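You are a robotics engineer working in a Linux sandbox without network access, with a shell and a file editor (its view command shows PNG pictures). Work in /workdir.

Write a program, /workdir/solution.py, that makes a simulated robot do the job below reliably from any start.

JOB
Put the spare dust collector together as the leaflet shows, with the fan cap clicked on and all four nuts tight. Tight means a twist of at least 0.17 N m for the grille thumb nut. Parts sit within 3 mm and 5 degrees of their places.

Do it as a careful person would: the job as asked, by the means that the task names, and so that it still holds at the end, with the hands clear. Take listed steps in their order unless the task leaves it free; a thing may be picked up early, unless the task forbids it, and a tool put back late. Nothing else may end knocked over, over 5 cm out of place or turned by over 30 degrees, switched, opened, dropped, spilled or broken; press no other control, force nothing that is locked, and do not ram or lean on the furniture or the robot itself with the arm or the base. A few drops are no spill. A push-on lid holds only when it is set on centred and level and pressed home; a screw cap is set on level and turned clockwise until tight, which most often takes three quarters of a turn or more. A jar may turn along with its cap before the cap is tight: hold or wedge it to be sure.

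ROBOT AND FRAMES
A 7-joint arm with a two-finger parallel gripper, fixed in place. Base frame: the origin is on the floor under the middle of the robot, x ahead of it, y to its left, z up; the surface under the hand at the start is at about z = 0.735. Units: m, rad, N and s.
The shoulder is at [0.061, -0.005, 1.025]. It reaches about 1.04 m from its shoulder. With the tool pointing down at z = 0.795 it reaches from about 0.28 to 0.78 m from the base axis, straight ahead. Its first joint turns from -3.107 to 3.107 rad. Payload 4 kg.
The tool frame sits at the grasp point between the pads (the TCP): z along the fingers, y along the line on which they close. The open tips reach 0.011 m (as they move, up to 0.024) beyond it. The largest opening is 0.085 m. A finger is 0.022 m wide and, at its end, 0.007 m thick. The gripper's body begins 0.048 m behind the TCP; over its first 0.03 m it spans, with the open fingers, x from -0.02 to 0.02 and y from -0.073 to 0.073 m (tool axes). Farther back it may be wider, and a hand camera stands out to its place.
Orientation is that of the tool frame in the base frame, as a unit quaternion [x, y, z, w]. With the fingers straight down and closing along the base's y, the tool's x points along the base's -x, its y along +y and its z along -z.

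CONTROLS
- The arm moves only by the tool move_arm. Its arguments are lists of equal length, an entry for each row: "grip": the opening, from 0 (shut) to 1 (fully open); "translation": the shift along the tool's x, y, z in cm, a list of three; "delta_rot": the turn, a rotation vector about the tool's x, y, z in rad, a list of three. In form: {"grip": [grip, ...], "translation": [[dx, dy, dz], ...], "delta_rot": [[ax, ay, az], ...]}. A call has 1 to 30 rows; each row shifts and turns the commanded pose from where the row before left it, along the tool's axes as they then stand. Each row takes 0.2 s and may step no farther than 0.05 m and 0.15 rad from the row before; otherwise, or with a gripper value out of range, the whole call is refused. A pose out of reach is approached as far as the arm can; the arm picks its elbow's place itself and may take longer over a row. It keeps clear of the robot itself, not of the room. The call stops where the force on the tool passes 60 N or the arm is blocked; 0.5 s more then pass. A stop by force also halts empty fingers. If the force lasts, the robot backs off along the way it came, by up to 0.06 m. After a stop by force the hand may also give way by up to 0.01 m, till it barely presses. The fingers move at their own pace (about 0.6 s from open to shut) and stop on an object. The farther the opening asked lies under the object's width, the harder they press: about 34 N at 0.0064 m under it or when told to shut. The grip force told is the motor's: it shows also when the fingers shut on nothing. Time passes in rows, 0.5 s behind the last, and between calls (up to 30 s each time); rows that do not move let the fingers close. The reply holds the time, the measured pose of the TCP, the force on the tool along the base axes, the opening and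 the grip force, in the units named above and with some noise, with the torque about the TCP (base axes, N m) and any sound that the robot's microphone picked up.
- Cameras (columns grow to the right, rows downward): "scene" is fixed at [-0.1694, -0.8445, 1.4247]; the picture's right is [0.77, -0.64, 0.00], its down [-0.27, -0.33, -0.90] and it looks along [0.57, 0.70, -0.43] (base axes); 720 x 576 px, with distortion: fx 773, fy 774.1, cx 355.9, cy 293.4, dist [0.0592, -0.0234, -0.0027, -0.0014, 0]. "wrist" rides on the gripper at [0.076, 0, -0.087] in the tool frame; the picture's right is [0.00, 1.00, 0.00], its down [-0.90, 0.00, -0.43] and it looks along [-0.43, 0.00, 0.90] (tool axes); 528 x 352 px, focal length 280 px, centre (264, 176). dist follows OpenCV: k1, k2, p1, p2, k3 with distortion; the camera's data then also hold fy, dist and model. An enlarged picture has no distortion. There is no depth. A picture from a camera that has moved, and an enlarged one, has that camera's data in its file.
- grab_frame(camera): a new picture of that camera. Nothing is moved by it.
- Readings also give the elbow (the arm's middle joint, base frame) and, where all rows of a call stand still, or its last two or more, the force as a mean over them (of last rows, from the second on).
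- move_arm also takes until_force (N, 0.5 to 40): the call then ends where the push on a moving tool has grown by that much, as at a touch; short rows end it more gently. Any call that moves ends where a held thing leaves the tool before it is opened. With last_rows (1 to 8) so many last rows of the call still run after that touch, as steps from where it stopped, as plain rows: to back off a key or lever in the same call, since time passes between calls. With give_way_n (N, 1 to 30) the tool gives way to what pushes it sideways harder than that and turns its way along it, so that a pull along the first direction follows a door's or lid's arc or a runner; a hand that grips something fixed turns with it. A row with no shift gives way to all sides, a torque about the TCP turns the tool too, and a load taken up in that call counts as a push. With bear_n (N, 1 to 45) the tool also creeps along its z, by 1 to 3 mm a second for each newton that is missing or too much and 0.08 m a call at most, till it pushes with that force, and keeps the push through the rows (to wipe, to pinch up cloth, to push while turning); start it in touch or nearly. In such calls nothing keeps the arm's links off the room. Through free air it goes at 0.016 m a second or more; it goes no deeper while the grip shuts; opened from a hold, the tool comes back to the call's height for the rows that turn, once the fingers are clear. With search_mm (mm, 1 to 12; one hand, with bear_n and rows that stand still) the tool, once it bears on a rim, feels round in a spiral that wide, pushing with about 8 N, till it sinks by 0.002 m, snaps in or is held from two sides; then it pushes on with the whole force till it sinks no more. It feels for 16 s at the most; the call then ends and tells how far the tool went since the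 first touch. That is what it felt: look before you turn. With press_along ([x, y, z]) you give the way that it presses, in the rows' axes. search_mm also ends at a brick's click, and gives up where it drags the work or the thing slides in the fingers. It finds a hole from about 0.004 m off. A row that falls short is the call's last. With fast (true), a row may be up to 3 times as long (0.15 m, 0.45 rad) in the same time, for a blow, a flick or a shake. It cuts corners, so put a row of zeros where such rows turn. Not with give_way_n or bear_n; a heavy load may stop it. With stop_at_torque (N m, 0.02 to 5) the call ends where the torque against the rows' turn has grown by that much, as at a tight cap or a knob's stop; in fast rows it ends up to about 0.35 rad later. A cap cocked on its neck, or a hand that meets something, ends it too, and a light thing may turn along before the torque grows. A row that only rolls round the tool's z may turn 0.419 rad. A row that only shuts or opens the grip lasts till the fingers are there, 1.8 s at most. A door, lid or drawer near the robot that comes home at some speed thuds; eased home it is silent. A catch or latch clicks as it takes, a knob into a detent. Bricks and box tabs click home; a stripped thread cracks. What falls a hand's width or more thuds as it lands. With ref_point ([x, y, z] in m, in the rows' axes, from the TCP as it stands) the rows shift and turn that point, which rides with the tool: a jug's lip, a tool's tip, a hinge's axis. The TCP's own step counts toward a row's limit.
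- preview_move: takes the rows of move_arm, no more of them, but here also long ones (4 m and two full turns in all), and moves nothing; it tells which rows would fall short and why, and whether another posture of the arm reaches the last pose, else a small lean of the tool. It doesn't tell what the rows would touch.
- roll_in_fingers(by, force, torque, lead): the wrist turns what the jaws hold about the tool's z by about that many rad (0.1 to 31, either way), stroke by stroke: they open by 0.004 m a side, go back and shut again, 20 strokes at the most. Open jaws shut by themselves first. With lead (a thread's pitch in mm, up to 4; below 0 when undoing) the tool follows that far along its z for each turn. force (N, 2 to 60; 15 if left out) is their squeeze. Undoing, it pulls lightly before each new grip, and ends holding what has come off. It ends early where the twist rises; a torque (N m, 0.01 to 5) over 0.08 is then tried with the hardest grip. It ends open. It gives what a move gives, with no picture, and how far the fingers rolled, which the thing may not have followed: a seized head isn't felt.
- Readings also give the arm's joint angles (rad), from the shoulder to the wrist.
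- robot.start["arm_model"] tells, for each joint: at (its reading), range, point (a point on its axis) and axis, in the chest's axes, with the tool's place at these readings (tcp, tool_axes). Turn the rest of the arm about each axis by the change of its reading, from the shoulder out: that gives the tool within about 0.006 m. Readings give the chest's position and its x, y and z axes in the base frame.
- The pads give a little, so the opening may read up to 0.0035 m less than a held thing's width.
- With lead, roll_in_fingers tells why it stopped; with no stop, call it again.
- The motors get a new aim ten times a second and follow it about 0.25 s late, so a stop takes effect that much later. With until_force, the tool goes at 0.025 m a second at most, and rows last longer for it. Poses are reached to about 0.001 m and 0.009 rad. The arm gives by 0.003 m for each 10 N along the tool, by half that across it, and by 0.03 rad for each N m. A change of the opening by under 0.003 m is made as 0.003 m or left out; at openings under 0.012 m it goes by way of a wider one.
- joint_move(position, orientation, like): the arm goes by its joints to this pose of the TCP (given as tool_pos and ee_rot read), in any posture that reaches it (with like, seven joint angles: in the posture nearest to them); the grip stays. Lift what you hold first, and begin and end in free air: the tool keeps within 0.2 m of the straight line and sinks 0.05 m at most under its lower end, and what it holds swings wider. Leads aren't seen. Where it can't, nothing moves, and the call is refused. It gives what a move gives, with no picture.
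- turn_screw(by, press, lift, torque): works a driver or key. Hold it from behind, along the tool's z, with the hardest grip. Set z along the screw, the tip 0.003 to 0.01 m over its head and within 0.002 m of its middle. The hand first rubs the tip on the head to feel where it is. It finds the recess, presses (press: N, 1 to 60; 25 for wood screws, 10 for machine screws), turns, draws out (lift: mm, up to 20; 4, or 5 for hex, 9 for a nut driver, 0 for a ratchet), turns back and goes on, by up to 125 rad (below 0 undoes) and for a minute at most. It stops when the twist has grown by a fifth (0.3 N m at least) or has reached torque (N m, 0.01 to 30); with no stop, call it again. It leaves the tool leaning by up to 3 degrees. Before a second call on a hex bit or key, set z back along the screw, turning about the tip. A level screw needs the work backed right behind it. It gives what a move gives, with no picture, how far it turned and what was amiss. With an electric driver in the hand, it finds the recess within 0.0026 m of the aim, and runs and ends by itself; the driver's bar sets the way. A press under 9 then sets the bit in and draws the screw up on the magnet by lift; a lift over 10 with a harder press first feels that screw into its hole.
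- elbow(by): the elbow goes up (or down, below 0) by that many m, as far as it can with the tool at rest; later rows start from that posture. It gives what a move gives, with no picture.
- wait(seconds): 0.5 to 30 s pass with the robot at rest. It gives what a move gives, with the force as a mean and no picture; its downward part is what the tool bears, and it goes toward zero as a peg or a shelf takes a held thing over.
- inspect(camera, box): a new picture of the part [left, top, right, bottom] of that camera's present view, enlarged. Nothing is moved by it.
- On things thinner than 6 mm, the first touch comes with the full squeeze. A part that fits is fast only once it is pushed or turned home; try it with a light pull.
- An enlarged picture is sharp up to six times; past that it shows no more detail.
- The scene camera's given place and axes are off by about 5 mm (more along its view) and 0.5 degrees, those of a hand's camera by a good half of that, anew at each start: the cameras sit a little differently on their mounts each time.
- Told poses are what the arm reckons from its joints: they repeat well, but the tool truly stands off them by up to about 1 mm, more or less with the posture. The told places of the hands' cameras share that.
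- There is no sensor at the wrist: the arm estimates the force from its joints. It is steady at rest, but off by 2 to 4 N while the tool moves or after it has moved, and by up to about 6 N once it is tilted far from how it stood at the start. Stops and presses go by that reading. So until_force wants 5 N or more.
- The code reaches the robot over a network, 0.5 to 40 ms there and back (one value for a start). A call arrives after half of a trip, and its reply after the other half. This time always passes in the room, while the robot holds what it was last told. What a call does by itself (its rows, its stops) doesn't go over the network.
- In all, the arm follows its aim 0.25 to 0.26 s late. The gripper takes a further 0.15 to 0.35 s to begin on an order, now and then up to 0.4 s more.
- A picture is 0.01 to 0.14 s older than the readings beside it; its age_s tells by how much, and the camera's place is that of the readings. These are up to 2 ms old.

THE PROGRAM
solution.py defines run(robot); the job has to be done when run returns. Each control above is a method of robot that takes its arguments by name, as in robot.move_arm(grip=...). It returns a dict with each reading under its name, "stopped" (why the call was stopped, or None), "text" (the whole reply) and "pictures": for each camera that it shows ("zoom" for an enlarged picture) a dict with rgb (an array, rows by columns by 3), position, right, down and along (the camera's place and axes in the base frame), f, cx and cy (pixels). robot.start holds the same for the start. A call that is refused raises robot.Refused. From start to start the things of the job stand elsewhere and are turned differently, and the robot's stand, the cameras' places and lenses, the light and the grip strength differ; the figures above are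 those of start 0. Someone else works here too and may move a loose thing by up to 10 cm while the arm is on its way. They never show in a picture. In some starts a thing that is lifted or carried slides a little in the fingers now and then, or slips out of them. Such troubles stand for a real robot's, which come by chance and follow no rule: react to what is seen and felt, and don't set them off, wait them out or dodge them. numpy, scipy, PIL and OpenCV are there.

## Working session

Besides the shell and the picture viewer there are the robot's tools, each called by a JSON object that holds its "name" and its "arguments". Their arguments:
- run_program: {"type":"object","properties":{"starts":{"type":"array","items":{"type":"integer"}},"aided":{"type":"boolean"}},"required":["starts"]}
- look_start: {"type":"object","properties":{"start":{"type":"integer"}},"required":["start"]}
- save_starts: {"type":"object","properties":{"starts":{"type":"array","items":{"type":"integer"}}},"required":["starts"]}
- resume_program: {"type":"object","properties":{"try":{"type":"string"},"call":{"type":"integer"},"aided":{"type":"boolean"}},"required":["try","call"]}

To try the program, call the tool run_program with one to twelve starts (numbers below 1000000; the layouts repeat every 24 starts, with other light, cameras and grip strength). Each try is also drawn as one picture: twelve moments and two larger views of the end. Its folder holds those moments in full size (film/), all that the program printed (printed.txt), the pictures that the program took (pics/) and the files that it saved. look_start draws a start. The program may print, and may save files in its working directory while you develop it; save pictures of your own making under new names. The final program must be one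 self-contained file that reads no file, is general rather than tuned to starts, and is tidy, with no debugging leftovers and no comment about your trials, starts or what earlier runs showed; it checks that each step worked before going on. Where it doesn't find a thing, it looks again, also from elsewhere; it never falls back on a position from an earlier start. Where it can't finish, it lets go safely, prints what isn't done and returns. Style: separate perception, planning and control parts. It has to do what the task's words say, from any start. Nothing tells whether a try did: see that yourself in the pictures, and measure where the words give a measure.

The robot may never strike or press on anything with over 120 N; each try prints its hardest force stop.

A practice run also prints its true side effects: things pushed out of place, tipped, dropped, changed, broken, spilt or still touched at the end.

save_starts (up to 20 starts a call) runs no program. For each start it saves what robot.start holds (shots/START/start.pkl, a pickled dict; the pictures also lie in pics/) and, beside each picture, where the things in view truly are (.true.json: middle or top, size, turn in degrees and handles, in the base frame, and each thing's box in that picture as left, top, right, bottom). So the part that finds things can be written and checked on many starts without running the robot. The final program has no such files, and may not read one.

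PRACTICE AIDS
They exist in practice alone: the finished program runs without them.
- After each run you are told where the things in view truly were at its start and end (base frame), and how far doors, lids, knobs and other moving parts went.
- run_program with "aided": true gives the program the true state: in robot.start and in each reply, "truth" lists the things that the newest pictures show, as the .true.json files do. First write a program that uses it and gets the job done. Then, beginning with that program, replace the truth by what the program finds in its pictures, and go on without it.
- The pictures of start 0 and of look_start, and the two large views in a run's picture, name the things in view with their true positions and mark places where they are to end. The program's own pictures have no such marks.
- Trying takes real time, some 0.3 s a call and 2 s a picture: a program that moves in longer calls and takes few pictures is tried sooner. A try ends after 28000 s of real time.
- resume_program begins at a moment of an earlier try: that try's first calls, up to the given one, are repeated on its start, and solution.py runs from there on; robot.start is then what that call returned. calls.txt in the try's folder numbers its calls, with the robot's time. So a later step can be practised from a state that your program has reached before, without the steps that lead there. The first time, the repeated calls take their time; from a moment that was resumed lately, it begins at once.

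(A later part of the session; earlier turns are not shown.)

```bash
cd /workdir && ls && wc -l src/*.py dev/*.py tools/*
```

```text
__pycache__
dev
pics
runs
shots
solution.py
src
start0
tools
view
   101 src/a_head.py
   188 src/b_shapes.py
   138 src/c_models.py
   212 src/d_fit.py
    54 src/e_part.py
    62 src/explore_lib.py
   242 src/f_find.py
    92 src/g_reach.py
   271 src/h_plan.py
   129 src/k_arm.py
   161 src/l_observer.py
   194 src/m_hand.py
   296 src/p_job.py
    44 dev/collect.py
    18 dev/collect2.py
     9 dev/collect3.py
    93 dev/debug.py
    65 dev/phys1.py
    44 dev/phys2.py
    35 dev/phys3.py
     3 tools/build.sh
     1 tools/cal19.npy
    20 tools/dev.py
     0 tools/dims.json
   100 tools/fitdims.py
     3 tools/log.sh
    13 tools/mont.py
    26 tools/t_cal.py
    31 tools/t_det.py
     5 tools/t_loc0.py
    30 tools/t_plan.py
     8 tools/t_show.py
    45 tools/t_wall.py
  2733 total
```

```bash
cd /workdir && cat src/a_head.py src/b_shapes.py src/c_models.py
```

```text
"""Assembles the spare dust collector in the order of its leaflet.

Sections: geometry, part models, perception, planning, control, the job.
Lengths are in metres unless they are multiplied by MM; angles are in radians.
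"""
import contextlib
import itertools
import math

import cv2
import numpy as np
from scipy.optimize import least_squares
from scipy.spatial.transform import Rotation

MM = 0.001
UP = np.array([0.0, 0.0, 1.0])
TABLE = 0.735


# =============================================================================
# Geometry
# =============================================================================

def turn(vector):
    """Rotation matrix of a rotation vector."""
    return cv2.Rodrigues(np.asarray(vector, float))[0]


def turn_of(matrix):
    """Rotation vector of a rotation matrix."""
    return Rotation.from_matrix(matrix).as_rotvec()


def yawed(angle):
    return turn([0.0, 0.0, angle])


def unit(vectors):
    vectors = np.asarray(vectors, float)
    return vectors / np.maximum(np.linalg.norm(vectors, axis=-1, keepdims=True), 1e-12)


def norm(vector):
    return math.hypot(*vector)


def wrap(angle, period=2 * math.pi):
    return (angle + period / 2) % period - period / 2


def turn_between(a, b):
    """The smallest rotation that takes direction a to direction b."""
    axis = np.cross(a, b)
    if norm(axis) < 1e-9 and np.dot(a, b) < 0:
        return turn(math.pi * unit(np.cross(a, [0.6, 0.8, 0.0])))
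    return turn(unit(axis) * math.atan2(norm(axis), np.dot(a, b)))


class Pose:
    """A rigid placement: rotation R and position p."""

    def __init__(self, p=(0.0, 0.0, 0.0), R=None):
        self.p = np.array(p, float)
        self.R = np.eye(3) if R is None else np.array(R, float)

    @staticmethod
    def flat(x, y, z, yaw=0.0):
        return Pose((x, y, z), yawed(yaw))

    def __matmul__(self, other):
        return Pose(self.p + self.R @ other.p, self.R @ other.R)

    def __call__(self, points):
        return np.asarray(points) @ self.R.T + self.p

    def inverse(self):
        return Pose(-self.R.T @ self.p, self.R.T)

    def shifted(self, shift):
        return Pose(self.p + shift, self.R)

    def raised(self, height):
        return self.shifted(height * UP)

    def turned(self, vector, about=None):
        """Turned by a rotation vector about a point, both in the outer frame."""
        about = self.p if about is None else np.asarray(about)
        rotation = turn(vector)
        return Pose(about + rotation @ (self.p - about), rotation @ self.R)

    def toward(self, other, share):
        return Pose(self.p + share * (other.p - self.p),
                    self.R @ turn(share * turn_of(self.R.T @ other.R)))

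    @property
    def yaw(self):
        return math.atan2(self.R[1, 0] - self.R[0, 1], self.R[0, 0] + self.R[1, 1])

    @property
    def tilt(self):
        return math.acos(min(1.0, max(-1.0, self.R[2, 2])))


# =============================================================================
# Part models
# =============================================================================

class Block:
    """An upright prism on a rounded rectangle, solid or with a bore (sizes in mm).

    `edges` names the edges that show in pictures: T top, t top of the bore, B bottom,
    b bottom of the bore, S upright outline. `fillet` rounds the top edge.
    """

    def __init__(self, half, radius, heights, at=(0, 0), bore=None, edges="TtBS", fillet=0.0,
                 lobes=None, place=None):
        self.half = np.broadcast_to(np.array(half, float), 2) * MM
        self.radius = radius * MM
        self.low, self.high = heights[0] * MM, heights[1] * MM
        self.bore = None if bore is None else (
            np.broadcast_to(np.array(bore[0], float), 2) * MM, bore[1] * MM)
        self.edges, self.fillet, self.lobes = edges, fillet * MM, lobes
        self.place = place or Pose((at[0] * MM, at[1] * MM, 0.0))

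    @staticmethod
    def disc(radius, heights, at=(0, 0), bore=None, **options):
        return Block(radius, radius, heights, at, bore and (bore, bore), **options)

    @staticmethod
    def outline(half, radius, step):
        """Points and outward normals round a rounded rectangle."""
        points, normals = [], []
        for k, sign in enumerate(((1, 1), (-1, 1), (-1, -1), (1, -1))):
            centre = (half - radius) * sign
            count = int(round(radius * math.pi / 2 / step + 0.25))
            if half.max() - radius < 1e-5:
                count = max(count, 5)
            angles = (k + (np.arange(count) + 0.5) / max(count, 1)) * math.pi / 2
            arc = np.c_[np.cos(angles), np.sin(angles)]
            points.append(centre + radius * arc)
            normals.append(arc)
            out = np.array([(0, 1), (-1, 0), (0, -1), (1, 0)][k], float)
            length = 2 * (half - radius)[k % 2]
            count = int(round(length / step))
            run = (np.arange(count) + 0.5)[:, None] / max(count, 1) * length
            points.append(centre + radius * out + run * np.array([-out[1], out[0]]))
            normals.append(np.tile(out, (count, 1)))
        return np.vstack(points), np.vstack(normals)

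    def rim(self, step):
        if self.lobes is None:
            return self.outline(self.half, self.radius, step)
        count, depth = self.lobes[0], self.lobes[1] * MM
        angles = np.arange(6 * count) * math.pi / (3 * count)
        radial = np.c_[np.cos(angles), np.sin(angles)]
        reach = self.radius - depth * (1 - np.cos(count * angles)) / 2
        slope = depth * count * np.sin(count * angles) / 2 / reach
        return radial * reach[:, None], unit(radial + slope[:, None] * radial[:, ::-1] * (-1, 1))

    def samples(self, eye, step):
        """Edge points as seen from `eye`: rows of point, tangent and the way out of the solid."""
        eye = self.place.inverse()(eye)
        rows = []

        def ring(points, normals, height, upward, fillet=0.0):
            point = np.c_[points, np.full(len(points), height)]
            out = np.c_[normals, np.zeros(len(points))]
            tangent = np.cross(UP, out)
            if fillet:
                point -= fillet * (out + UP)
                side = unit(np.cross(tangent, point - eye))
                side *= np.sign(side @ UP + (side * out).sum(1))[:, None]
                point += fillet * side
                keep = (side[:, 2] > -0.05) & ((side * out).sum(1) > -0.05)
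                rows.append(np.hstack([point, tangent, side])[keep])
            else:
                across = out if upward == 0 else out + upward * UP
                rows.append(np.hstack([point, tangent, across]))

        if "T" in self.edges:
            ring(*self.rim(step), self.high, 0, self.fillet)
        if "B" in self.edges:
            ring(*self.rim(step), self.low, -1)
        if self.bore is not None:
            points, normals = self.outline(*self.bore, step)
            if "t" in self.edges:
                ring(points, -normals, self.high, 0)
            if "b" in self.edges:
                ring(points, -normals, self.low, 0)
        if "S" in self.edges:
            top = self.high - self.fillet
            count = max(2, int(round((top - self.low) / step)))
            heights = self.low + (np.arange(count) + 0.5) / count * (top - self.low)
            radius = self.radius - (0 if self.lobes is None else 0.15 * self.lobes[1] * MM)
            for sign in ((1, 1), (-1, 1), (-1, -1), (1, -1)):
                centre = (self.half - self.radius) * sign
                away = eye[:2] - centre
                if norm(away) < max(radius * 1.05, 0.12 * abs(eye[2] - top)):
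                    continue
                for side in (-1, 1):
                    angle = math.atan2(away[1], away[0]) + side * math.acos(radius / norm(away))
                    out = np.array([math.cos(angle), math.sin(angle)])
                    if (out * sign).min() >= 0:
                        line = np.tile(np.r_[centre + radius * out, 0, UP, out, 0], (count, 1))
                        line[:, 2] = heights
                        rows.append(line)
        rows = np.vstack(rows) if rows else np.zeros((0, 9))
        return np.hstack([self.place(rows[:, :3]), rows[:, 3:6] @ self.place.R.T,
                          rows[:, 6:] @ self.place.R.T])

    @staticmethod
    def depth(points, half, radius):
        """Signed distance of plane points from a rounded rectangle."""
        q = np.abs(points) - (half - radius)
        outside = np.hypot(np.maximum(q[..., 0], 0), np.maximum(q[..., 1], 0))
        return outside + np.minimum(np.maximum(q[..., 0], q[..., 1]), 0) - radius

    def distance(self, points):
        """Signed distance of points from the block."""
        points = self.place.inverse()(points)
        side = self.depth(points[:, :2], self.half, self.radius)
        if self.bore is not None:
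            side = np.maximum(side, -self.depth(points[:, :2], *self.bore))
        upright = np.maximum(points[:, 2] - self.high, self.low - points[:, 2])
        outside = np.hypot(np.maximum(side, 0), np.maximum(upright, 0))
        return outside + np.minimum(np.maximum(side, upright), 0)

    def skin(self, step=5 * MM):
        """Points on the block's upright faces."""
        rim = self.rim(step)[0]
        heights = np.linspace(self.low, self.high, 1 + int((self.high - self.low) / step + 0.9))
        return self.place(np.vstack([np.c_[rim, np.full(len(rim), z)] for z in heights]))

    def hides(self, points, eye, margin):
        """Which points lie behind the block; a margin grows it (or shrinks it, below 0)."""
        local = self.place.inverse()
        points, eye = local(points), local(eye)
        if margin < 0:
            margin -= 0.3 * self.fillet
        high = np.r_[self.half, self.high] + margin
        low = np.r_[-self.half, self.low] - margin
        ray = eye - points
        ray[np.abs(ray) < 1e-9] = 1e-9
        a, b = (low - points) / ray, (high - points) / ray
        enter = np.maximum(np.minimum(a, b).max(1), 0)
        leave = np.minimum(np.maximum(a, b).min(1), 1)
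        hidden = enter < leave
        index = np.flatnonzero(hidden)
        if len(index):
            shares = enter[index, None] + (leave - enter)[index, None] * np.linspace(0.002, 0.998, 14)
            path = points[index, None, :2] + shares[..., None] * ray[index, None, :2]
            if self.lobes is not None and margin < 0:
                margin -= self.lobes[1] * MM
            inside = self.depth(path, self.half, self.radius) < margin
            if self.bore is not None:
                inside &= self.depth(path, *self.bore) > -margin
            hidden[index] = inside.any(1)
        return hidden


class Blade(Block):
    """A flat blade that widens along its x from a root to a tip with rounded corners."""

    def __init__(self, root, tip, radius, thickness, place):
        super().__init__((tip[0], tip[1] + 1), 0, (-thickness / 2, thickness / 2), edges="TB",
                         place=place)
        self.root, self.tip = np.array(root) * MM, np.array(tip) * MM
        self.corner = radius * MM
        self.flank = unit([self.root[1] - self.tip[1], self.tip[0] - self.root[0]])

    def rim(self, step):
        along = np.array([self.flank[1], -self.flank[0]])
        centre_x = self.tip[0] - self.corner
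        start = self.root - self.corner * self.flank
        centre = start + along * (centre_x - start[0]) / along[0]
        angles = np.array([0.25, 0.5, 0.75]) * math.atan2(self.flank[1], self.flank[0])
        arc = np.c_[np.cos(angles), np.sin(angles)]
        shares = np.linspace(0.1, 1, max(3, int(0.02 / step)))[:, None]
        points = np.vstack([start + shares * (centre - start) + self.corner * self.flank,
                            centre + self.corner * arc,
                            [(self.tip[0], centre[1] * share) for share in (0.25, 0.75)]])
        normals = np.vstack([np.tile(self.flank, (len(shares), 1)), arc, [(1, 0), (1, 0)]])
        return np.vstack([points, points * (1, -1)]), np.vstack([normals, normals * (1, -1)])

    def depth(self, points, half, radius):
        folded = np.stack([points[..., 0], np.abs(points[..., 1])], -1)
        flank, end = (folded - self.root) @ self.flank, folded[..., 0] - self.tip[0]
        corner = 0.62 * (flank + end) + 0.3 * self.corner
        return np.maximum.reduce([flank, end, corner, self.root[0] - folded[..., 0]])


CORNERS = ((1, 1), (-1, 1), (-1, -1), (1, -1))
STUDS = [(61 * a, 61 * b) for a, b in CORNERS]


class Kind:
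    """A kind of part: its blocks (origin in the middle of its underside) and how to tell it.

    `period` is the turn about its axis that maps it onto itself (0 for a round part), `face`
    the height of the edges by which it is spotted from above, and `tones` names the tone
    that it has at some of its points.
    """

    def __init__(self, name, count, period, face, blocks, **tones):
        self.name, self.count, self.period, self.blocks = name, count, period, blocks
        self.face = face * MM
        self.tones = {tone: np.array(points) * MM for tone, points in tones.items()}
        corners = np.vstack([block.place(np.array([
            (a * block.half[0], b * block.half[1], height)
            for a, b in CORNERS for height in (block.low, block.high)])) for block in blocks])
        self.half = np.abs(corners[:, :2]).max(0)
        self.height = corners[:, 2].max()
        self.middle = np.array([0.0, 0.0, self.height / 2])
        self.step = min(3.5 * MM, max(0.9 * MM, max(2 * self.half.max(), self.height) / 40))
        self.skin = np.vstack([block.skin() for block in blocks])
        self.radius = float(np.hypot(self.skin[:, 0], self.skin[:, 1]).max())

    def hides(self, points, eye, margin):
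        hidden = np.zeros(len(points), bool)
        for block in self.blocks:
            hidden |= block.hides(points, eye, margin)
        return hidden

    def visible_edges(self, eye):
        rows = np.vstack([block.samples(eye, self.step) for block in self.blocks])
        lifted = rows[:, :3] + 0.3 * MM * unit(eye - rows[:, :3])
        return rows[~self.hides(lifted, eye, -0.12 * MM)]

    def distance(self, points):
        return np.min([block.distance(points) for block in self.blocks], axis=0)

    def lying(self, tilt):
        """The part turned by a rotation vector (x, y), with its middle over the origin and resting on z = 0."""
        pose = Pose(R=turn([*tilt, 0.0]))
        return pose.shifted(-np.r_[pose(self.middle)[:2], pose(self.skin)[:, 2].min() * any(tilt)])

    def alike(self, pose, most=24):
        """The poses in which the part fills the same room as in this one."""
        count = min(most, round(2 * math.pi / self.period)) if self.period else most
        return [pose @ Pose(R=yawed(2 * math.pi * k / count)) for k in range(count)]


def circle(radius, height, count=8):
    return [(radius * math.cos(angle), radius * math.sin(angle), height)
            for angle in (np.arange(count) + 0.5) * 2 * math.pi / count]


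HOUSING = Kind("housing", 1, math.pi / 2, 60.5, [
    Block(80, 12.5, (4, 60.5), bore=(76.5, 9.2)),
    Block(78, 10.5, (0, 11.6), edges=""),
    Block(78, 10.5, (11.5, 11.6), bore=(76.5, 9.2), edges="t"),
    Block(24.5, 5, (11.6, 19), bore=(20.5, 3.4), edges="TtB"),
    *[Block.disc(3, (11.6, 98.9), at, edges="TS", fillet=1.2) for at in STUDS]])

MOTOR = Kind("motor", 1, math.pi / 2, 19.6, [
    Block(19.95, 5.1, (0.4, 19.4), fillet=0.8),
    Block.disc(14, (19.4, 19.8), edges="T"),
    Block.disc(4, (19.8, 42.4), edges="TS", fillet=1.2)], dark=circle(20, 19.4, 4))

FAN = Kind("fan wheel", 1, 2 * math.pi / 7, 6, [
    Block.disc(12.9, (0, 17), bore=4.35, edges="Tt"),
    *[Blade((12, 4.15), (47.8, 12.5), 4.5, 1.6,
            Pose((0, 0, 5.2 * MM), yawed(k * 2 * math.pi / 7) @ turn([0.29, 0, 0])))
      for k in range(7)]], red=circle(9, 17))

CAP = Kind("fan cap", 1, 0, 9.6, [Block.disc(9.43, (0.4, 9.9), fillet=1)], dark=circle(5.5, 9.9))

SLEEVE = Kind("spacer sleeve", 4, 0, 49.8, [Block.disc(7.96, (0.3, 49.8), bore=3.6)],
              light=circle(5.8, 49.8), dark=circle(1, 49.8))

FRAME = Kind("filter frame", 1, math.pi, 22.2, [
    Block(80, 12.5, (0.3, 22.1), bore=(76.9, 9.5)),
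    Block(78, 10.5, (0, 5), edges=""),
    Block(78, 10.5, (4.9, 5), bore=(76.9, 9.5), edges="t"),
    Block((2.05, 30), 1, (5, 21.7), edges="T"),
    *[Block.disc(7.55, (5, 23), at, bore=3.45, edges="TtS") for at in STUDS],
    *[Block((23.6, 51.6), 3.1, (5, 10), (x, 0), bore=((20.5, 48.5), 1), edges="Tt")
      for x in (-36, 36)],
    *[Block((17, 14), 1, (4.9, 5), (x, y), bore=((15.85, 12.85), 0.5), edges="t")
      for x in (-36, 36) for y in (-31, 0, 31)]])

FILTER = Kind("filter", 2, math.pi, 16.8, [
    Block((19.95, 47.9), 1.9, (0.1, 16.8), bore=((18, 46.1), 0.5)),
    Block((18.5, 46.5), 0.5, (0, 15), edges="")],
    teal=[(x, y, 16.8) for x in (-19, 19) for y in range(-40, 41, 10)])

GRILLE = Kind("grille", 1, 2 * math.pi, 3, [
    Block(80, 12.7, (0, 3), edges="T"),
    Block.disc(6.85, (3, 18), fillet=1),
    *[Block.disc(2.9, (3, 13.7), (x, 62), fillet=1) for x in (-26, 26)],
    *[Block.disc(5, (2.9, 3), at, bore=3.35, edges="t") for at in STUDS],
    *[Block((20, 3), 1, (2.9, 3), (x, y), bore=((18.4, 1.95), 1.9), edges="t")
      for x in (-36, 36) for y in range(-45, 37, 9)]],
    dark=[(x, -45, 3) for x in (-46, -36, -26, 26, 36, 46)],
    light=[(x, 45, 3) for x in (-46, -36, -26, 26, 36, 46)])

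NUT = Kind("thumb nut", 4, math.pi / 6, 13.9, [
    Block.disc(12.52, (0.1, 13.9), bore=3.38, lobes=(12, 0.97))], dark=circle(8, 13.9))

REST = Kind("wrist rest", 1, math.pi, 22, [Block((42, 15), 9.3, (1.5, 24), fillet=3.5)],
            red=[(x, y, 24) for x in (-30, 0, 30) for y in (-7, 7)])

KINDS = (HOUSING, FRAME, GRILLE, FAN, REST, FILTER, MOTOR, NUT, SLEEVE, CAP)

OPENING = 85.1 * MM
PAD_HALF_WIDTH = 11 * MM
CAMERA = Pose((76.3 * MM, 0.1 * MM, -85.8 * MM),
              np.array([[0, 1, 0], [-0.90268, 0, -0.43031], [-0.43031, 0, 0.90268]]).T)


def tip_reach(width):
    """How far the fingertips lie beyond the TCP at an opening."""
    return math.sqrt((57.5 * MM) ** 2 - (width / 2 - 5.7 * MM) ** 2) - 33.3 * MM


def finger_blocks(width):
    """Pads, fingers and links in the tool frame."""
    tip, gap = tip_reach(width) / MM, width / 2 / MM
    sizes = ((11, 0, 7.5, tip - 38, tip), (8, 7, 13.5, tip - 38, tip - 14),
             (19.5, 1, 15, tip - 70, tip - 38), (13.5, 1, 32, tip - 70, tip - 39))
    return [Block((half, (outer - inner) / 2), 0, (low, high), (0, side * (gap + (inner + outer) / 2)))
            for half, inner, outer, low, high in sizes for side in (-1, 1)]


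HAND_BODY = [Block((20, 70), 5, (-95, -52)), Block((38, 43), 30, (-140, -52)),
             Block.disc(47, (-310, -140)), Block((42, 48), 10, (-172, -136), (42, 0)),
             Block((21, 18), 3, (-122, -78), (83, 0))]
```

```bash
cd /workdir && cat src/d_fit.py src/e_part.py src/f_find.py
```

```text
# =============================================================================
# Perception
# =============================================================================

DIRECTIONS = 8


def sample(image, pixels):
    """Bilinear values of an image at an array of (column, row) points."""
    pixels = np.asarray(pixels, np.float32)
    grid = pixels.reshape(len(pixels), -1, 2)
    values = cv2.remap(image, grid, None, cv2.INTER_LINEAR, borderMode=cv2.BORDER_REPLICATE)
    return values.reshape(pixels.shape[:-1] + image.shape[2:])


def gradients(image, blur):
    smooth = cv2.GaussianBlur(image, (0, 0), blur)
    return (cv2.Scharr(smooth, cv2.CV_32F, 1, 0, scale=1 / 32),
            cv2.Scharr(smooth, cv2.CV_32F, 0, 1, scale=1 / 32))


def direction_bins(normals):
    angles = np.arctan2(normals[..., 1], normals[..., 0])
    return np.round(angles / math.pi * DIRECTIONS).astype(int) % DIRECTIONS


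def edge_distances(gx, gy, floor):
    """For each direction, the distance of every pixel from the nearest edge that faces that way."""
    xx, yy, xy = (gx * gx).mean(2), (gy * gy).mean(2), (gx * gy).mean(2)
    angle = 0.5 * np.arctan2(2 * xy, xx - yy)
    strength = np.sqrt(xx + yy) * 16
    edges = cv2.Canny((strength * np.cos(angle)).astype(np.int16),
                      (strength * np.sin(angle)).astype(np.int16),
                      16 * floor, 26 * floor, L2gradient=True) > 0
    maps = []
    for k in range(DIRECTIONS):
        facing = np.abs(wrap(angle - k * math.pi / DIRECTIONS, math.pi)) < math.pi / DIRECTIONS
        maps.append(cv2.distanceTransform((~(edges & facing)).astype(np.uint8), cv2.DIST_L2, 3))
    return np.minimum(maps, 99.0)


def camera_pose(picture):
    axes = np.array([picture["right"], picture["down"], picture["along"]]).T
    return Pose(picture["position"], Rotation.from_matrix(axes).as_matrix())


class View:
    """An enlarged picture of the hand camera, with the tool pose and opening it was taken at.

    `seat` is the told place of the camera on the tool and `mount` its true offset from there.
    """

    def __init__(self, picture, mount, width, seat=CAMERA):
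        self.image = np.asarray(picture["rgb"], np.float32)
        self.size = np.array(self.image.shape[1::-1])
        self.f = picture["f"]
        self.centre = np.array([picture["cx"], picture["cy"]]) - 0.5
        self.told = camera_pose(picture)
        self.camera = self.told @ mount
        self.tool = self.told @ seat.inverse()
        self.fingers = finger_blocks(width)
        self.gx, self.gy = gradients(self.image, 0.8)
        grain = float(np.percentile(np.sqrt((self.gx ** 2 + self.gy ** 2).mean(2)), 30))
        self.floor = min(max(1.6, 3.0 * grain), 4.5)
        self.distances = edge_distances(self.gx, self.gy, self.floor)
        self.white = float(np.percentile(self.image.mean(2), 92))

    def project(self, points):
        local = self.camera.inverse()(points)
        return self.centre + self.f * local[..., :2] / np.maximum(local[..., 2:], 1e-3)

    def rays(self, pixels):
        local = (np.asarray(pixels) - self.centre) / self.f
        return unit(np.concatenate([local, np.ones_like(local[..., :1])], -1)) @ self.camera.R.T

    def colours(self, points):
        return sample(self.image, self.project(points))

    def shows(self, points, others=(), border=3):
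        """Which points lie in the picture, clear of the fingers and of the other parts."""
        pixels = self.project(points)
        seen = ((pixels > border) & (pixels < self.size - 1 - border)).all(1)
        local = self.tool.inverse()
        for block in self.fingers:
            seen &= ~block.hides(local(points), local(self.camera.p), 1.0 * MM)
        for kind, pose in others:
            local = pose.inverse()
            lifted = points + 1.5 * MM * unit(self.camera.p - points)
            seen &= ~kind.hides(local(lifted), local(self.camera.p), 0.4 * MM)
        return seen

    def motion(self, points, about):
        """Pixel motion of points for each shift along, and turn about, the base axes (n, 2, 6)."""
        local = self.camera.inverse()(points)
        slope = np.zeros((len(points), 2, 3))
        slope[:, 0, 0] = slope[:, 1, 1] = 1
        slope[:, :, 2] = -local[:, :2] / local[:, 2:]
        slope = slope * (self.f / local[:, 2])[:, None, None] @ self.camera.R.T
        return np.concatenate([slope, np.cross((points - about)[:, None], slope)], axis=2)

    def nearest_edges(self, pixels, normals, reach):
        """Offset along each normal to the best edge within reach, and whether there is one."""
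        steps = np.arange(-math.ceil(reach) - 1, math.ceil(reach) + 1.1, 0.5)
        line = pixels[:, None] + steps[None, :, None] * normals[:, None]
        tangents = normals[:, ::-1] * (-1, 1)
        gx, gy = (np.mean([sample(g, line + k * tangents[:, None]) for k in (-1.2, 0, 1.2)], axis=0)
                  for g in (self.gx, self.gy))
        nx, ny = normals[:, 0, None, None], normals[:, 1, None, None]
        across = np.sqrt(((gx * nx + gy * ny) ** 2).mean(2))
        along = np.sqrt(((gy * nx - gx * ny) ** 2).mean(2))
        middle = across[:, 1:-1]
        peak = ((middle >= across[:, 2:]) & (middle > across[:, :-2]) & (middle > self.floor)
                & (along[:, 1:-1] < 0.6 * middle))
        merit = peak * np.sqrt(np.minimum(middle, 25)) * np.exp(-(steps[1:-1] / reach) ** 2 * 1.5)
        best, rows = merit.argmax(1) + 1, np.arange(len(pixels))
        before, here, after = (across[rows, best + k] for k in (-1, 0, 1))
        offsets = steps[best] + 0.25 * (before - after) / np.minimum(before - 2 * here + after, -1e-6)
        found = (merit.max(1) > 0) & (np.abs(offsets) <= reach)
        return np.where(found, offsets, 0.0), found


def spread(shift, angles, axes=None):
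    """Covariance of a pose from deviations (mm and degrees) along the given axes."""
    deviations = np.r_[np.broadcast_to(shift, 3) * MM, np.radians(np.broadcast_to(angles, 3))]
    frame = np.kron(np.eye(2), np.eye(3) if axes is None else axes)
    return frame @ np.diag(deviations ** 2) @ frame.T


def nudged(kind, pose, change):
    """The pose after a shift and a turn about the part's middle."""
    return pose.turned(change[3:], pose(kind.middle)).shifted(change[:3])


def change_between(kind, start, end):
    return np.r_[end(kind.middle) - start(kind.middle), turn_of(end.R @ start.R.T)]


class Match:
    """A model laid on one picture: its pose, how much of it was found and how firmly."""

    def __init__(self, pose, support=0.0, share=0.0, information=None, covariance=None):
        self.pose, self.support, self.share = pose, support, share
        self.information, self.covariance = information, covariance


def model_edges(kind, pose, view, others):
    """Edge points of a model that the view should show, their pixels, normals and share of all."""
    rows = kind.visible_edges(pose.inverse()(view.camera.p))
    points = pose(rows[:, :3])
    pixels = view.project(points)
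    tangents = view.project(points + 1e-4 * rows[:, 3:6] @ pose.R.T) - pixels
    seen = view.shows(points, others) if len(points) else np.zeros(0, bool)
    normals = unit(tangents[:, ::-1] * (-1, 1))
    return points[seen], pixels[seen], normals[seen], seen.sum() / max(len(seen), 1)


def coarse_change(view, pixels, normals, motion, covariance):
    """The change of pose, within the covariance, that best lays the points on the picture's edges."""
    random = np.random.default_rng(0)
    chosen = random.permutation(len(pixels))[:220]
    pixels, bins = pixels[chosen], direction_bins(normals[chosen])
    root = np.linalg.cholesky(covariance + 1e-14 * np.eye(6))
    motion = motion[chosen] @ root
    extent = math.sqrt((motion ** 2).sum((1, 2)).mean())
    if extent < 1.5:
        return np.zeros(6)
    motion = motion.reshape(-1, 6).astype(np.float32)
    trials, scale = random.normal(size=(2500, 6)) * 1.2, 1.0
    trials[0] = 0
    while True:
        tolerance = max(1.5, 0.3 * scale * extent)
        moved = (trials.astype(np.float32) @ motion.T).reshape(len(trials), -1, 2) + pixels + 0.5
        columns = np.clip(moved[..., 0].astype(int), 0, view.size[0] - 1)
        rows = np.clip(moved[..., 1].astype(int), 0, view.size[1] - 1)
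        merit = np.maximum(0, 1 - view.distances[bins, rows, columns] / (1.5 * tolerance)).mean(1)
        best = trials[np.argsort(0.002 * (trials ** 2).sum(1) - merit)[:25]]
        if scale * extent < 2.0:
            return root @ best[0]
        scale *= 0.5
        trials = np.repeat(best, 32, axis=0) + random.normal(size=(800, 6)) * scale * 0.7
        trials[:25] = best


def match(kind, view, guess, covariance, others=()):
    """Lay a model on a picture, starting from a guess of the given covariance."""
    pose = guess
    points, pixels, normals, share = model_edges(kind, pose, view, others)
    if len(points) < 12:
        return Match(guess)
    pose = nudged(kind, pose, coarse_change(
        view, pixels, normals, view.motion(points, pose(kind.middle)), covariance))
    prior = np.linalg.inv(covariance + 1e-14 * np.eye(6))
    pixel_size = norm(pose(kind.middle) - view.camera.p) / view.f
    noise = math.hypot(0.3, 0.05 * MM / pixel_size)
    for reach in (9, 6, 4):
        points, pixels, normals, share = model_edges(kind, pose, view, others)
        if len(points) < 12:
            return Match(guess)
        local = pose.inverse()(points)
        for _ in range(3):
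            points = pose(local)
            offsets, found = view.nearest_edges(view.project(points), normals, reach * noise + 0.5)
            slope = np.einsum("ni,nij->nj", normals, view.motion(points, pose(kind.middle)))
            weights = found / (1 + (offsets / (0.4 * reach * noise)) ** 2)
            weights *= min(1.0, 30 / len(points)) / noise ** 2
            information = slope.T @ (slope * weights[:, None])
            pull = slope.T @ (offsets * weights) - prior @ change_between(kind, guess, pose)
            pose = nudged(kind, pose, np.linalg.solve(information + prior, pull))
    support = float((found & (np.abs(offsets) < 3 * noise)).mean())
    return Match(pose, support, share, information, np.linalg.inv(information + prior))


class Part:
    """A part with its estimated pose and the covariance of that estimate."""

    def __init__(self, kind, pose, covariance):
        self.kind, self.pose, self.covariance = kind, pose, covariance
        self.fitted = False

    @property
    def middle(self):
        return self.pose(self.kind.middle)

    def carry(self, motion):
        frame = np.kron(np.eye(2), motion.R)
        self.pose, self.covariance = motion @ self.pose, frame @ self.covariance @ frame.T

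    def noise(self, found, view):
        """Covariance of a match, with what a single picture gets wrong about depth and tilt."""
        ray = self.middle - view.camera.p
        size = max(self.kind.radius, self.kind.height / 4)
        depth = math.hypot(0.25, 0.08 * norm(ray) / size)
        return found.covariance + spread((0.15, 0.15, depth), math.hypot(0.1, 0.015 / size),
                                         turn_between(UP, unit(ray)))

    def surprise(self, found, view):
        """How many deviations a match lies from the estimate."""
        change = change_between(self.kind, self.pose, found.pose)
        return math.sqrt(change @ np.linalg.solve(self.covariance + self.noise(found, view), change))

    def fuse(self, found, view):
        gain = self.covariance @ np.linalg.inv(self.covariance + self.noise(found, view))
        self.pose = nudged(self.kind, self.pose, gain @ change_between(self.kind, self.pose, found.pose))
        self.covariance = (np.eye(6) - gain) @ self.covariance
        self.covariance = (self.covariance + self.covariance.T) / 2


def calibrate(housing, sightings):
    """The camera's offset on its mount and the housing's pose, from views and their matches."""
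    seen = [(view.told, view.camera.inverse() @ found.pose,
             np.linalg.cholesky(np.linalg.inv(found.covariance + spread(0.25, 0.04))).T)
            for view, found in sightings]

    def poses(values):
        return Pose(values[:3], turn(values[3:6])), nudged(HOUSING, housing, values[6:])

    def residuals(values):
        mount, pose = poses(values)
        misfits = [weight @ change_between(HOUSING, pose, told @ mount @ local)
                   for told, local, weight in seen]
        return np.r_[np.concatenate(misfits), values[:3] / (4 * MM), values[3:6] / 0.006,
                     (pose.p[2] - TABLE) / (0.4 * MM), pose.R[:2, 2] / 0.002]

    return poses(least_squares(residuals, np.zeros(12), x_scale=1e-3, loss="soft_l1", f_scale=2).x)


def ground_point(view, pixel, height):
    ray = view.rays(pixel)
    return view.camera.p + ray * (height - view.camera.p[2]) / min(ray[2], -0.5)


def proposals(kind, view, ground, limit, tilt=(0.0, 0.0)):
    """Scores and poses, best first, at which the upper edges of a kind, so tilted, fit the picture."""
    attitude = kind.lying(tilt)
    rows = kind.visible_edges(attitude.inverse()((0.0, 0.0, 0.4)))
    rows = np.c_[attitude(rows[:, :3]), rows[:, 3:6] @ attitude.R.T]
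    face, span = (np.median(rows[:, 2]), 12 * MM) if any(tilt) else (kind.face, 6 * MM)
    rows = rows[np.abs(rows[:, 2] - face) < span]
    rows = rows[np.random.default_rng(0).permutation(len(rows))[:72]]
    radius = np.hypot(rows[:, 0], rows[:, 1]).max() if any(tilt) else kind.radius

    height = ground + face
    centre = ground_point(view, view.size / 2, height)
    plane = Pose(centre, yawed(math.atan2(view.camera.R[1, 0], view.camera.R[0, 0])) @ np.diag([1, -1, -1]))
    pixel = norm(centre - view.camera.p) / view.f
    cell = max(pixel, min(radius / 20, 2.5 * MM))
    outline = plane.inverse()([ground_point(view, view.size * corner, height)
                               for corner in ((0, 0), (1, 0), (1, 1), (0, 1))])[:, :2]
    pad = math.ceil(radius / cell) + 1
    low = np.maximum(outline.min(0), -0.35) - pad * cell
    size = ((np.minimum(outline.max(0), 0.35) + pad * cell - low) / cell).astype(int)
    grid = np.stack([*np.meshgrid(*(low[k] + cell * np.arange(size[k]) for k in (0, 1))),
                     np.zeros(size[::-1])], -1)
    pixels = view.project(plane(grid)).astype(np.float32)
    nearness = []
    for distances in view.distances:
        near = np.exp(-(distances * pixel / (1.3 * cell)) ** 2).astype(np.float32)
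        near -= 0.6 * cv2.blur(near, (int(12 * cell / pixel),) * 2)
        nearness.append(cv2.remap(near, pixels, None, cv2.INTER_LINEAR, borderValue=0.2))

    yaws = np.arange(0, math.tau if any(tilt) else max(kind.period, 1e-3), 2 * cell / radius)
    best = np.full(size[::-1] - 2 * pad, -np.inf, np.float32)
    best_yaw = np.zeros_like(best)
    for yaw in yaws:
        rotation = (plane.R.T @ yawed(yaw))[:2]
        offsets = pad + np.round(rows[:, :3] @ rotation.T / cell).astype(int)
        score = np.zeros_like(best)
        for (x, y), k in zip(offsets, direction_bins((rows[:, 3:6] @ rotation.T)[:, ::-1] * (-1, 1))):
            score += nearness[k][y:y + best.shape[0], x:x + best.shape[1]]
        best_yaw[score > best] = yaw
        best = np.maximum(best, score)
    best /= len(rows)
    poses = []
    while len(poses) < limit and best.max() > 0.33:
        y, x = np.unravel_index(best.argmax(), best.shape)
        place = Pose.flat(*plane(grid[y + pad, x + pad])[:2], ground, best_yaw[y, x])
        poses.append((best[y, x], place @ attitude))
        cv2.circle(best, (int(x), int(y)), int(0.7 * kind.half.min() / cell), 0, -1)
    return poses


TONES = {"dark": lambda r, g, b: r + g + b < 2.0,
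         "light": lambda r, g, b: r + g + b > 2.2,
         "red": lambda r, g, b: r > 1.15 * max(g, b) and r > 0.7,
         "teal": lambda r, g, b: g > 1.08 * r}


def has_tones(kind, pose, view):
    for tone, points in kind.tones.items():
        points = pose(points)
        points = points[view.shows(points)]
        if not len(points) or not TONES[tone](*np.median(view.colours(points), axis=0) / view.white):
            return False
    return True


class Sighting(Part):
    """Something in a picture that may be a part."""

    def __init__(self, kind, found, view):
        super().__init__(kind, found.pose, found.covariance + spread(1, 0.5))
        self.merit = found.support + 0.3 * found.share
        self.eye = view.camera.p

    def clashes(self, part):
        """Whether it lies in a part's place, or behind that part."""
        local = part.pose.inverse()
        points = local(self.pose(self.kind.skin * (0.8, 0.8, 1)))[:, :2]
        corner = min(part.kind.half.min(), part.kind.blocks[0].radius)
        inside = ((Block.depth(points, part.kind.half, corner) < 0)
                  & (np.hypot(points[:, 0], points[:, 1]) < part.kind.radius))
        face = local(self.pose([(0, 0, self.kind.face)]))
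        return inside.any() or part.kind.hides(face, local(self.eye), 0.0).any()


def resting(kind, shift, height=2.5):
    """Covariance of a part that lies on the table, a tray or, if it is wide, partly on a rim."""
    tilt = 2.0 if kind.radius > 40 * MM else 0.4
    return spread((shift, shift, height), (tilt, tilt, 4))


def sightings(kind, view):
    """All in a picture that has the edges and the tones of a kind of part."""
    ground, doubt = (7, 5) if kind is GRILLE else (2, 2.5)
    least = {CAP: 0.87, REST: 0.8, MOTOR: 0.65}.get(kind, 0.57)
    limit = kind.count + (6 if kind.radius < 0.02 else 2)
    poses = [pose for _, pose in proposals(kind, view, TABLE + ground * MM, limit)]
    if kind is GRILLE:
        poses += [pose @ Pose(R=yawed(math.pi)) for pose in poses]
    matches = [match(kind, view, pose, resting(kind, 2, doubt)) for pose in poses]
    return [Sighting(kind, found, view) for found in matches
            if found.support > least and found.share > 0.4 and has_tones(kind, found.pose, view)]


def tilts_of(kind):
    """The tilts at which a part that has fallen is looked for."""
    if kind.radius > 0.06:
        return [(0, 0)] + [(x * 0.16, y * 0.16) for x, y in ((1, 0), (-1, 0), (0, 1), (0, -1))]
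    steps = (0.3, 0.6) if kind.radius > 0.04 else (0.35, 0.75, 1.15, math.pi / 2)
    axes = ((1, 0), (0, 1)) if kind.period == math.pi else ((1, 0),)
    return [(0, 0)] + [(x * step, y * step) for x, y in axes for step in steps]


def settled(part, others):
    """Whether a part rests on the table or on the others, without reaching into them."""
    skin = part.pose(part.kind.skin)
    gaps = np.min([skin[:, 2] - TABLE - 2 * MM] + [kind.distance(pose.inverse()(skin)) for kind, pose in others], 0)
    touches = [part.kind.distance((part.pose.inverse() @ pose)(kind.skin)).min() for kind, pose in others]
    return min([gaps.min(), *touches]) < 5 * MM and (gaps < -3.5 * MM).mean() < 0.05


def locate(kind, views, others):
    """The part that several views agree on, wherever and however it lies among the others, or None."""
    top = max([TABLE + 3 * MM] + [pose((0, 0, other.height))[2] for other, pose in others])
    guesses = [guess for ground in np.arange(TABLE + 2 * MM, top, 14 * MM) for tilt in tilts_of(kind)
               for guess in proposals(kind, views[0], ground, 3 + kind.count, tilt)]
    best, best_merit, tried = None, 0.6, []
    for _, pose in sorted(guesses, key=lambda guess: -guess[0]):
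        part = Part(kind, pose, spread((2, 2, 7), (7, 7, 5)))
        local = pose.inverse()
        if any(norm((local @ other).p) < 5 * MM and (local @ other).tilt < 0.2 for other in tried):
            continue
        if (len(tried) >= 60 or not views[0].shows(pose(kind.skin), others).mean() > 0.3
                or not has_tones(kind, pose, views[0])):
            continue
        tried.append(pose)
        for view in views:
            found = match(kind, view, part.pose, part.covariance + spread(0.5, 1), others)
            if found.support > 0.4:
                part.fuse(found, view)
            elif view is views[0]:
                break
        else:
            checks = [match(kind, view, part.pose, spread(0.6, 0.8), others) for view in views]
            merit = sum(found.support * found.share for found in checks) / (0.15 + sum(found.share for found in checks))
            if merit > best_merit and settled(part, others):
                best, best_merit = part, merit
    return best


def wall_sign(wall, view):
    """+1 if the wall on a housing pose's -y side bears the switch, -1 if it has vents, else 0."""
    row = wall(np.array([(x, -80, 32) for x in np.arange(-50, 50, 0.5)]) * MM)
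    switch = wall(np.array([(x, -80, z) for x in (54, 56, 58) for z in (30, 33, 36)]) * MM)
    if unit(view.camera.p - switch[0]) @ wall.R[:, 1] > -0.13 or not view.shows(np.vstack([row, switch])).all():
        return 0
    colours = view.colours(row)
    red, green, _ = np.median(view.colours(switch), axis=0) / colours.mean(0)
    grey = colours.mean(1)
    stripes = abs(np.exp(2j * math.pi * np.arange(len(grey)) / 15.5) @ (grey / grey.mean() - 1)) / len(grey)
    return int(red > 1.3 * green) - int(stripes > 0.025)


def stereo_points(left, right):
    """Points in space that two views both show."""
    features = [cv2.SIFT_create().detectAndCompute(view.image.mean(2).astype(np.uint8), None)
                for view in (left, right)]
    if min(len(keys) for keys, _ in features) < 10:
        return np.zeros((0, 3))
    pairs = cv2.BFMatcher().knnMatch(features[0][1], features[1][1], k=2)
    pixels = np.array([(features[0][0][best.queryIdx].pt, features[1][0][best.trainIdx].pt)
                       for best, other in pairs if best.distance < 0.7 * other.distance]).reshape(-1, 2, 2)
    first, second = left.rays(pixels[:, 0]), right.rays(pixels[:, 1])
    base, normal = right.camera.p - left.camera.p, np.cross(first, second)
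    depth = (np.cross(base, second) * normal).sum(1) / np.maximum((normal ** 2).sum(1), 1e-9)
    good = (np.abs(unit(normal) @ base) < 3 * MM) & (depth > 0.1) & (depth < 0.7)
    return (left.camera.p + first * depth[:, None])[good]


def leaflet_stand(points):
    """A block round the leaning board on which most of the points lie, or None."""
    points, board = points[points[:, 2] > TABLE + 15 * MM], []
    random = np.random.default_rng(0)
    for _ in range(400 if len(points) > 30 else 0):
        a, b, c = random.choice(points, 3, replace=False)
        normal = unit(np.cross(b - a, c - a))
        near = points[np.abs((points - a) @ normal) < 4 * MM]
        if 0.15 < abs(normal[2]) < 0.8 and len(near) > len(board):
            board = near
    if len(board) < 30:
        return None
    board = board[(np.linalg.norm(board[:, None] - board, axis=2) < 40 * MM).sum(1) > 3]
    middle = board.mean(0)
    normal = np.linalg.svd(board - middle)[2][2]
    normal *= np.sign(normal[2])
    across = unit(np.cross(UP, normal))
    slope = np.cross(normal, across)
    foot = Pose(middle - slope * (middle[2] - TABLE) / slope[2], np.c_[across, slope, normal])
    span = foot.inverse()(board)[:, 0] / MM
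    low, high = min(span.min() - 35, span.max() - 400), max(span.max() + 35, span.min() + 400)
    return Block(((high - low) / 2, 175), 0, (-60, 2), place=foot @ Pose(((low + high) / 2 * MM, 0.17, 0)))


class Ground:
    """A map of the table: 0 where it was seen smooth, 1 at edges such as a tray's rim, 2 unseen.

    `known` lists points that are known to lie over the table.
    """

    CELL, CORNER = 2 * MM, np.array([0.0, -1.0])

    def __init__(self):
        self.map = np.full((1000, 550), 2, np.uint8)
        self.known = []

    def cells(self, points):
        cells = np.round((np.asarray(points)[..., :2] - self.CORNER) / self.CELL).astype(int)
        cells = np.clip(cells, 0, np.array(self.map.shape[::-1]) - 1)
        return cells[..., 1], cells[..., 0]

    def add(self, view):
        edges = (view.distances.min(0) < 2.5).astype(np.uint8)
        edges[-12:] = 2
        lens = np.array([[view.f, 0, view.centre[0]], [0, view.f, view.centre[1]], [0, 0, 1]])
        plane = view.camera.inverse() @ Pose(np.r_[self.CORNER, TABLE + 7 * MM])
        seen = cv2.warpPerspective(edges, lens @ np.c_[plane.R[:, :2] * self.CELL, plane.p],
                                   self.map.shape[::-1], flags=cv2.INTER_NEAREST | cv2.WARP_INVERSE_MAP,
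                                   borderValue=2)
        self.map = np.minimum(self.map, seen)

    def roughness(self, points):
        return float(self.map[self.cells(points)].mean())

    def mark(self, points):
        """Note that something was met at these places."""
        self.map[self.cells(points)] = 8
```

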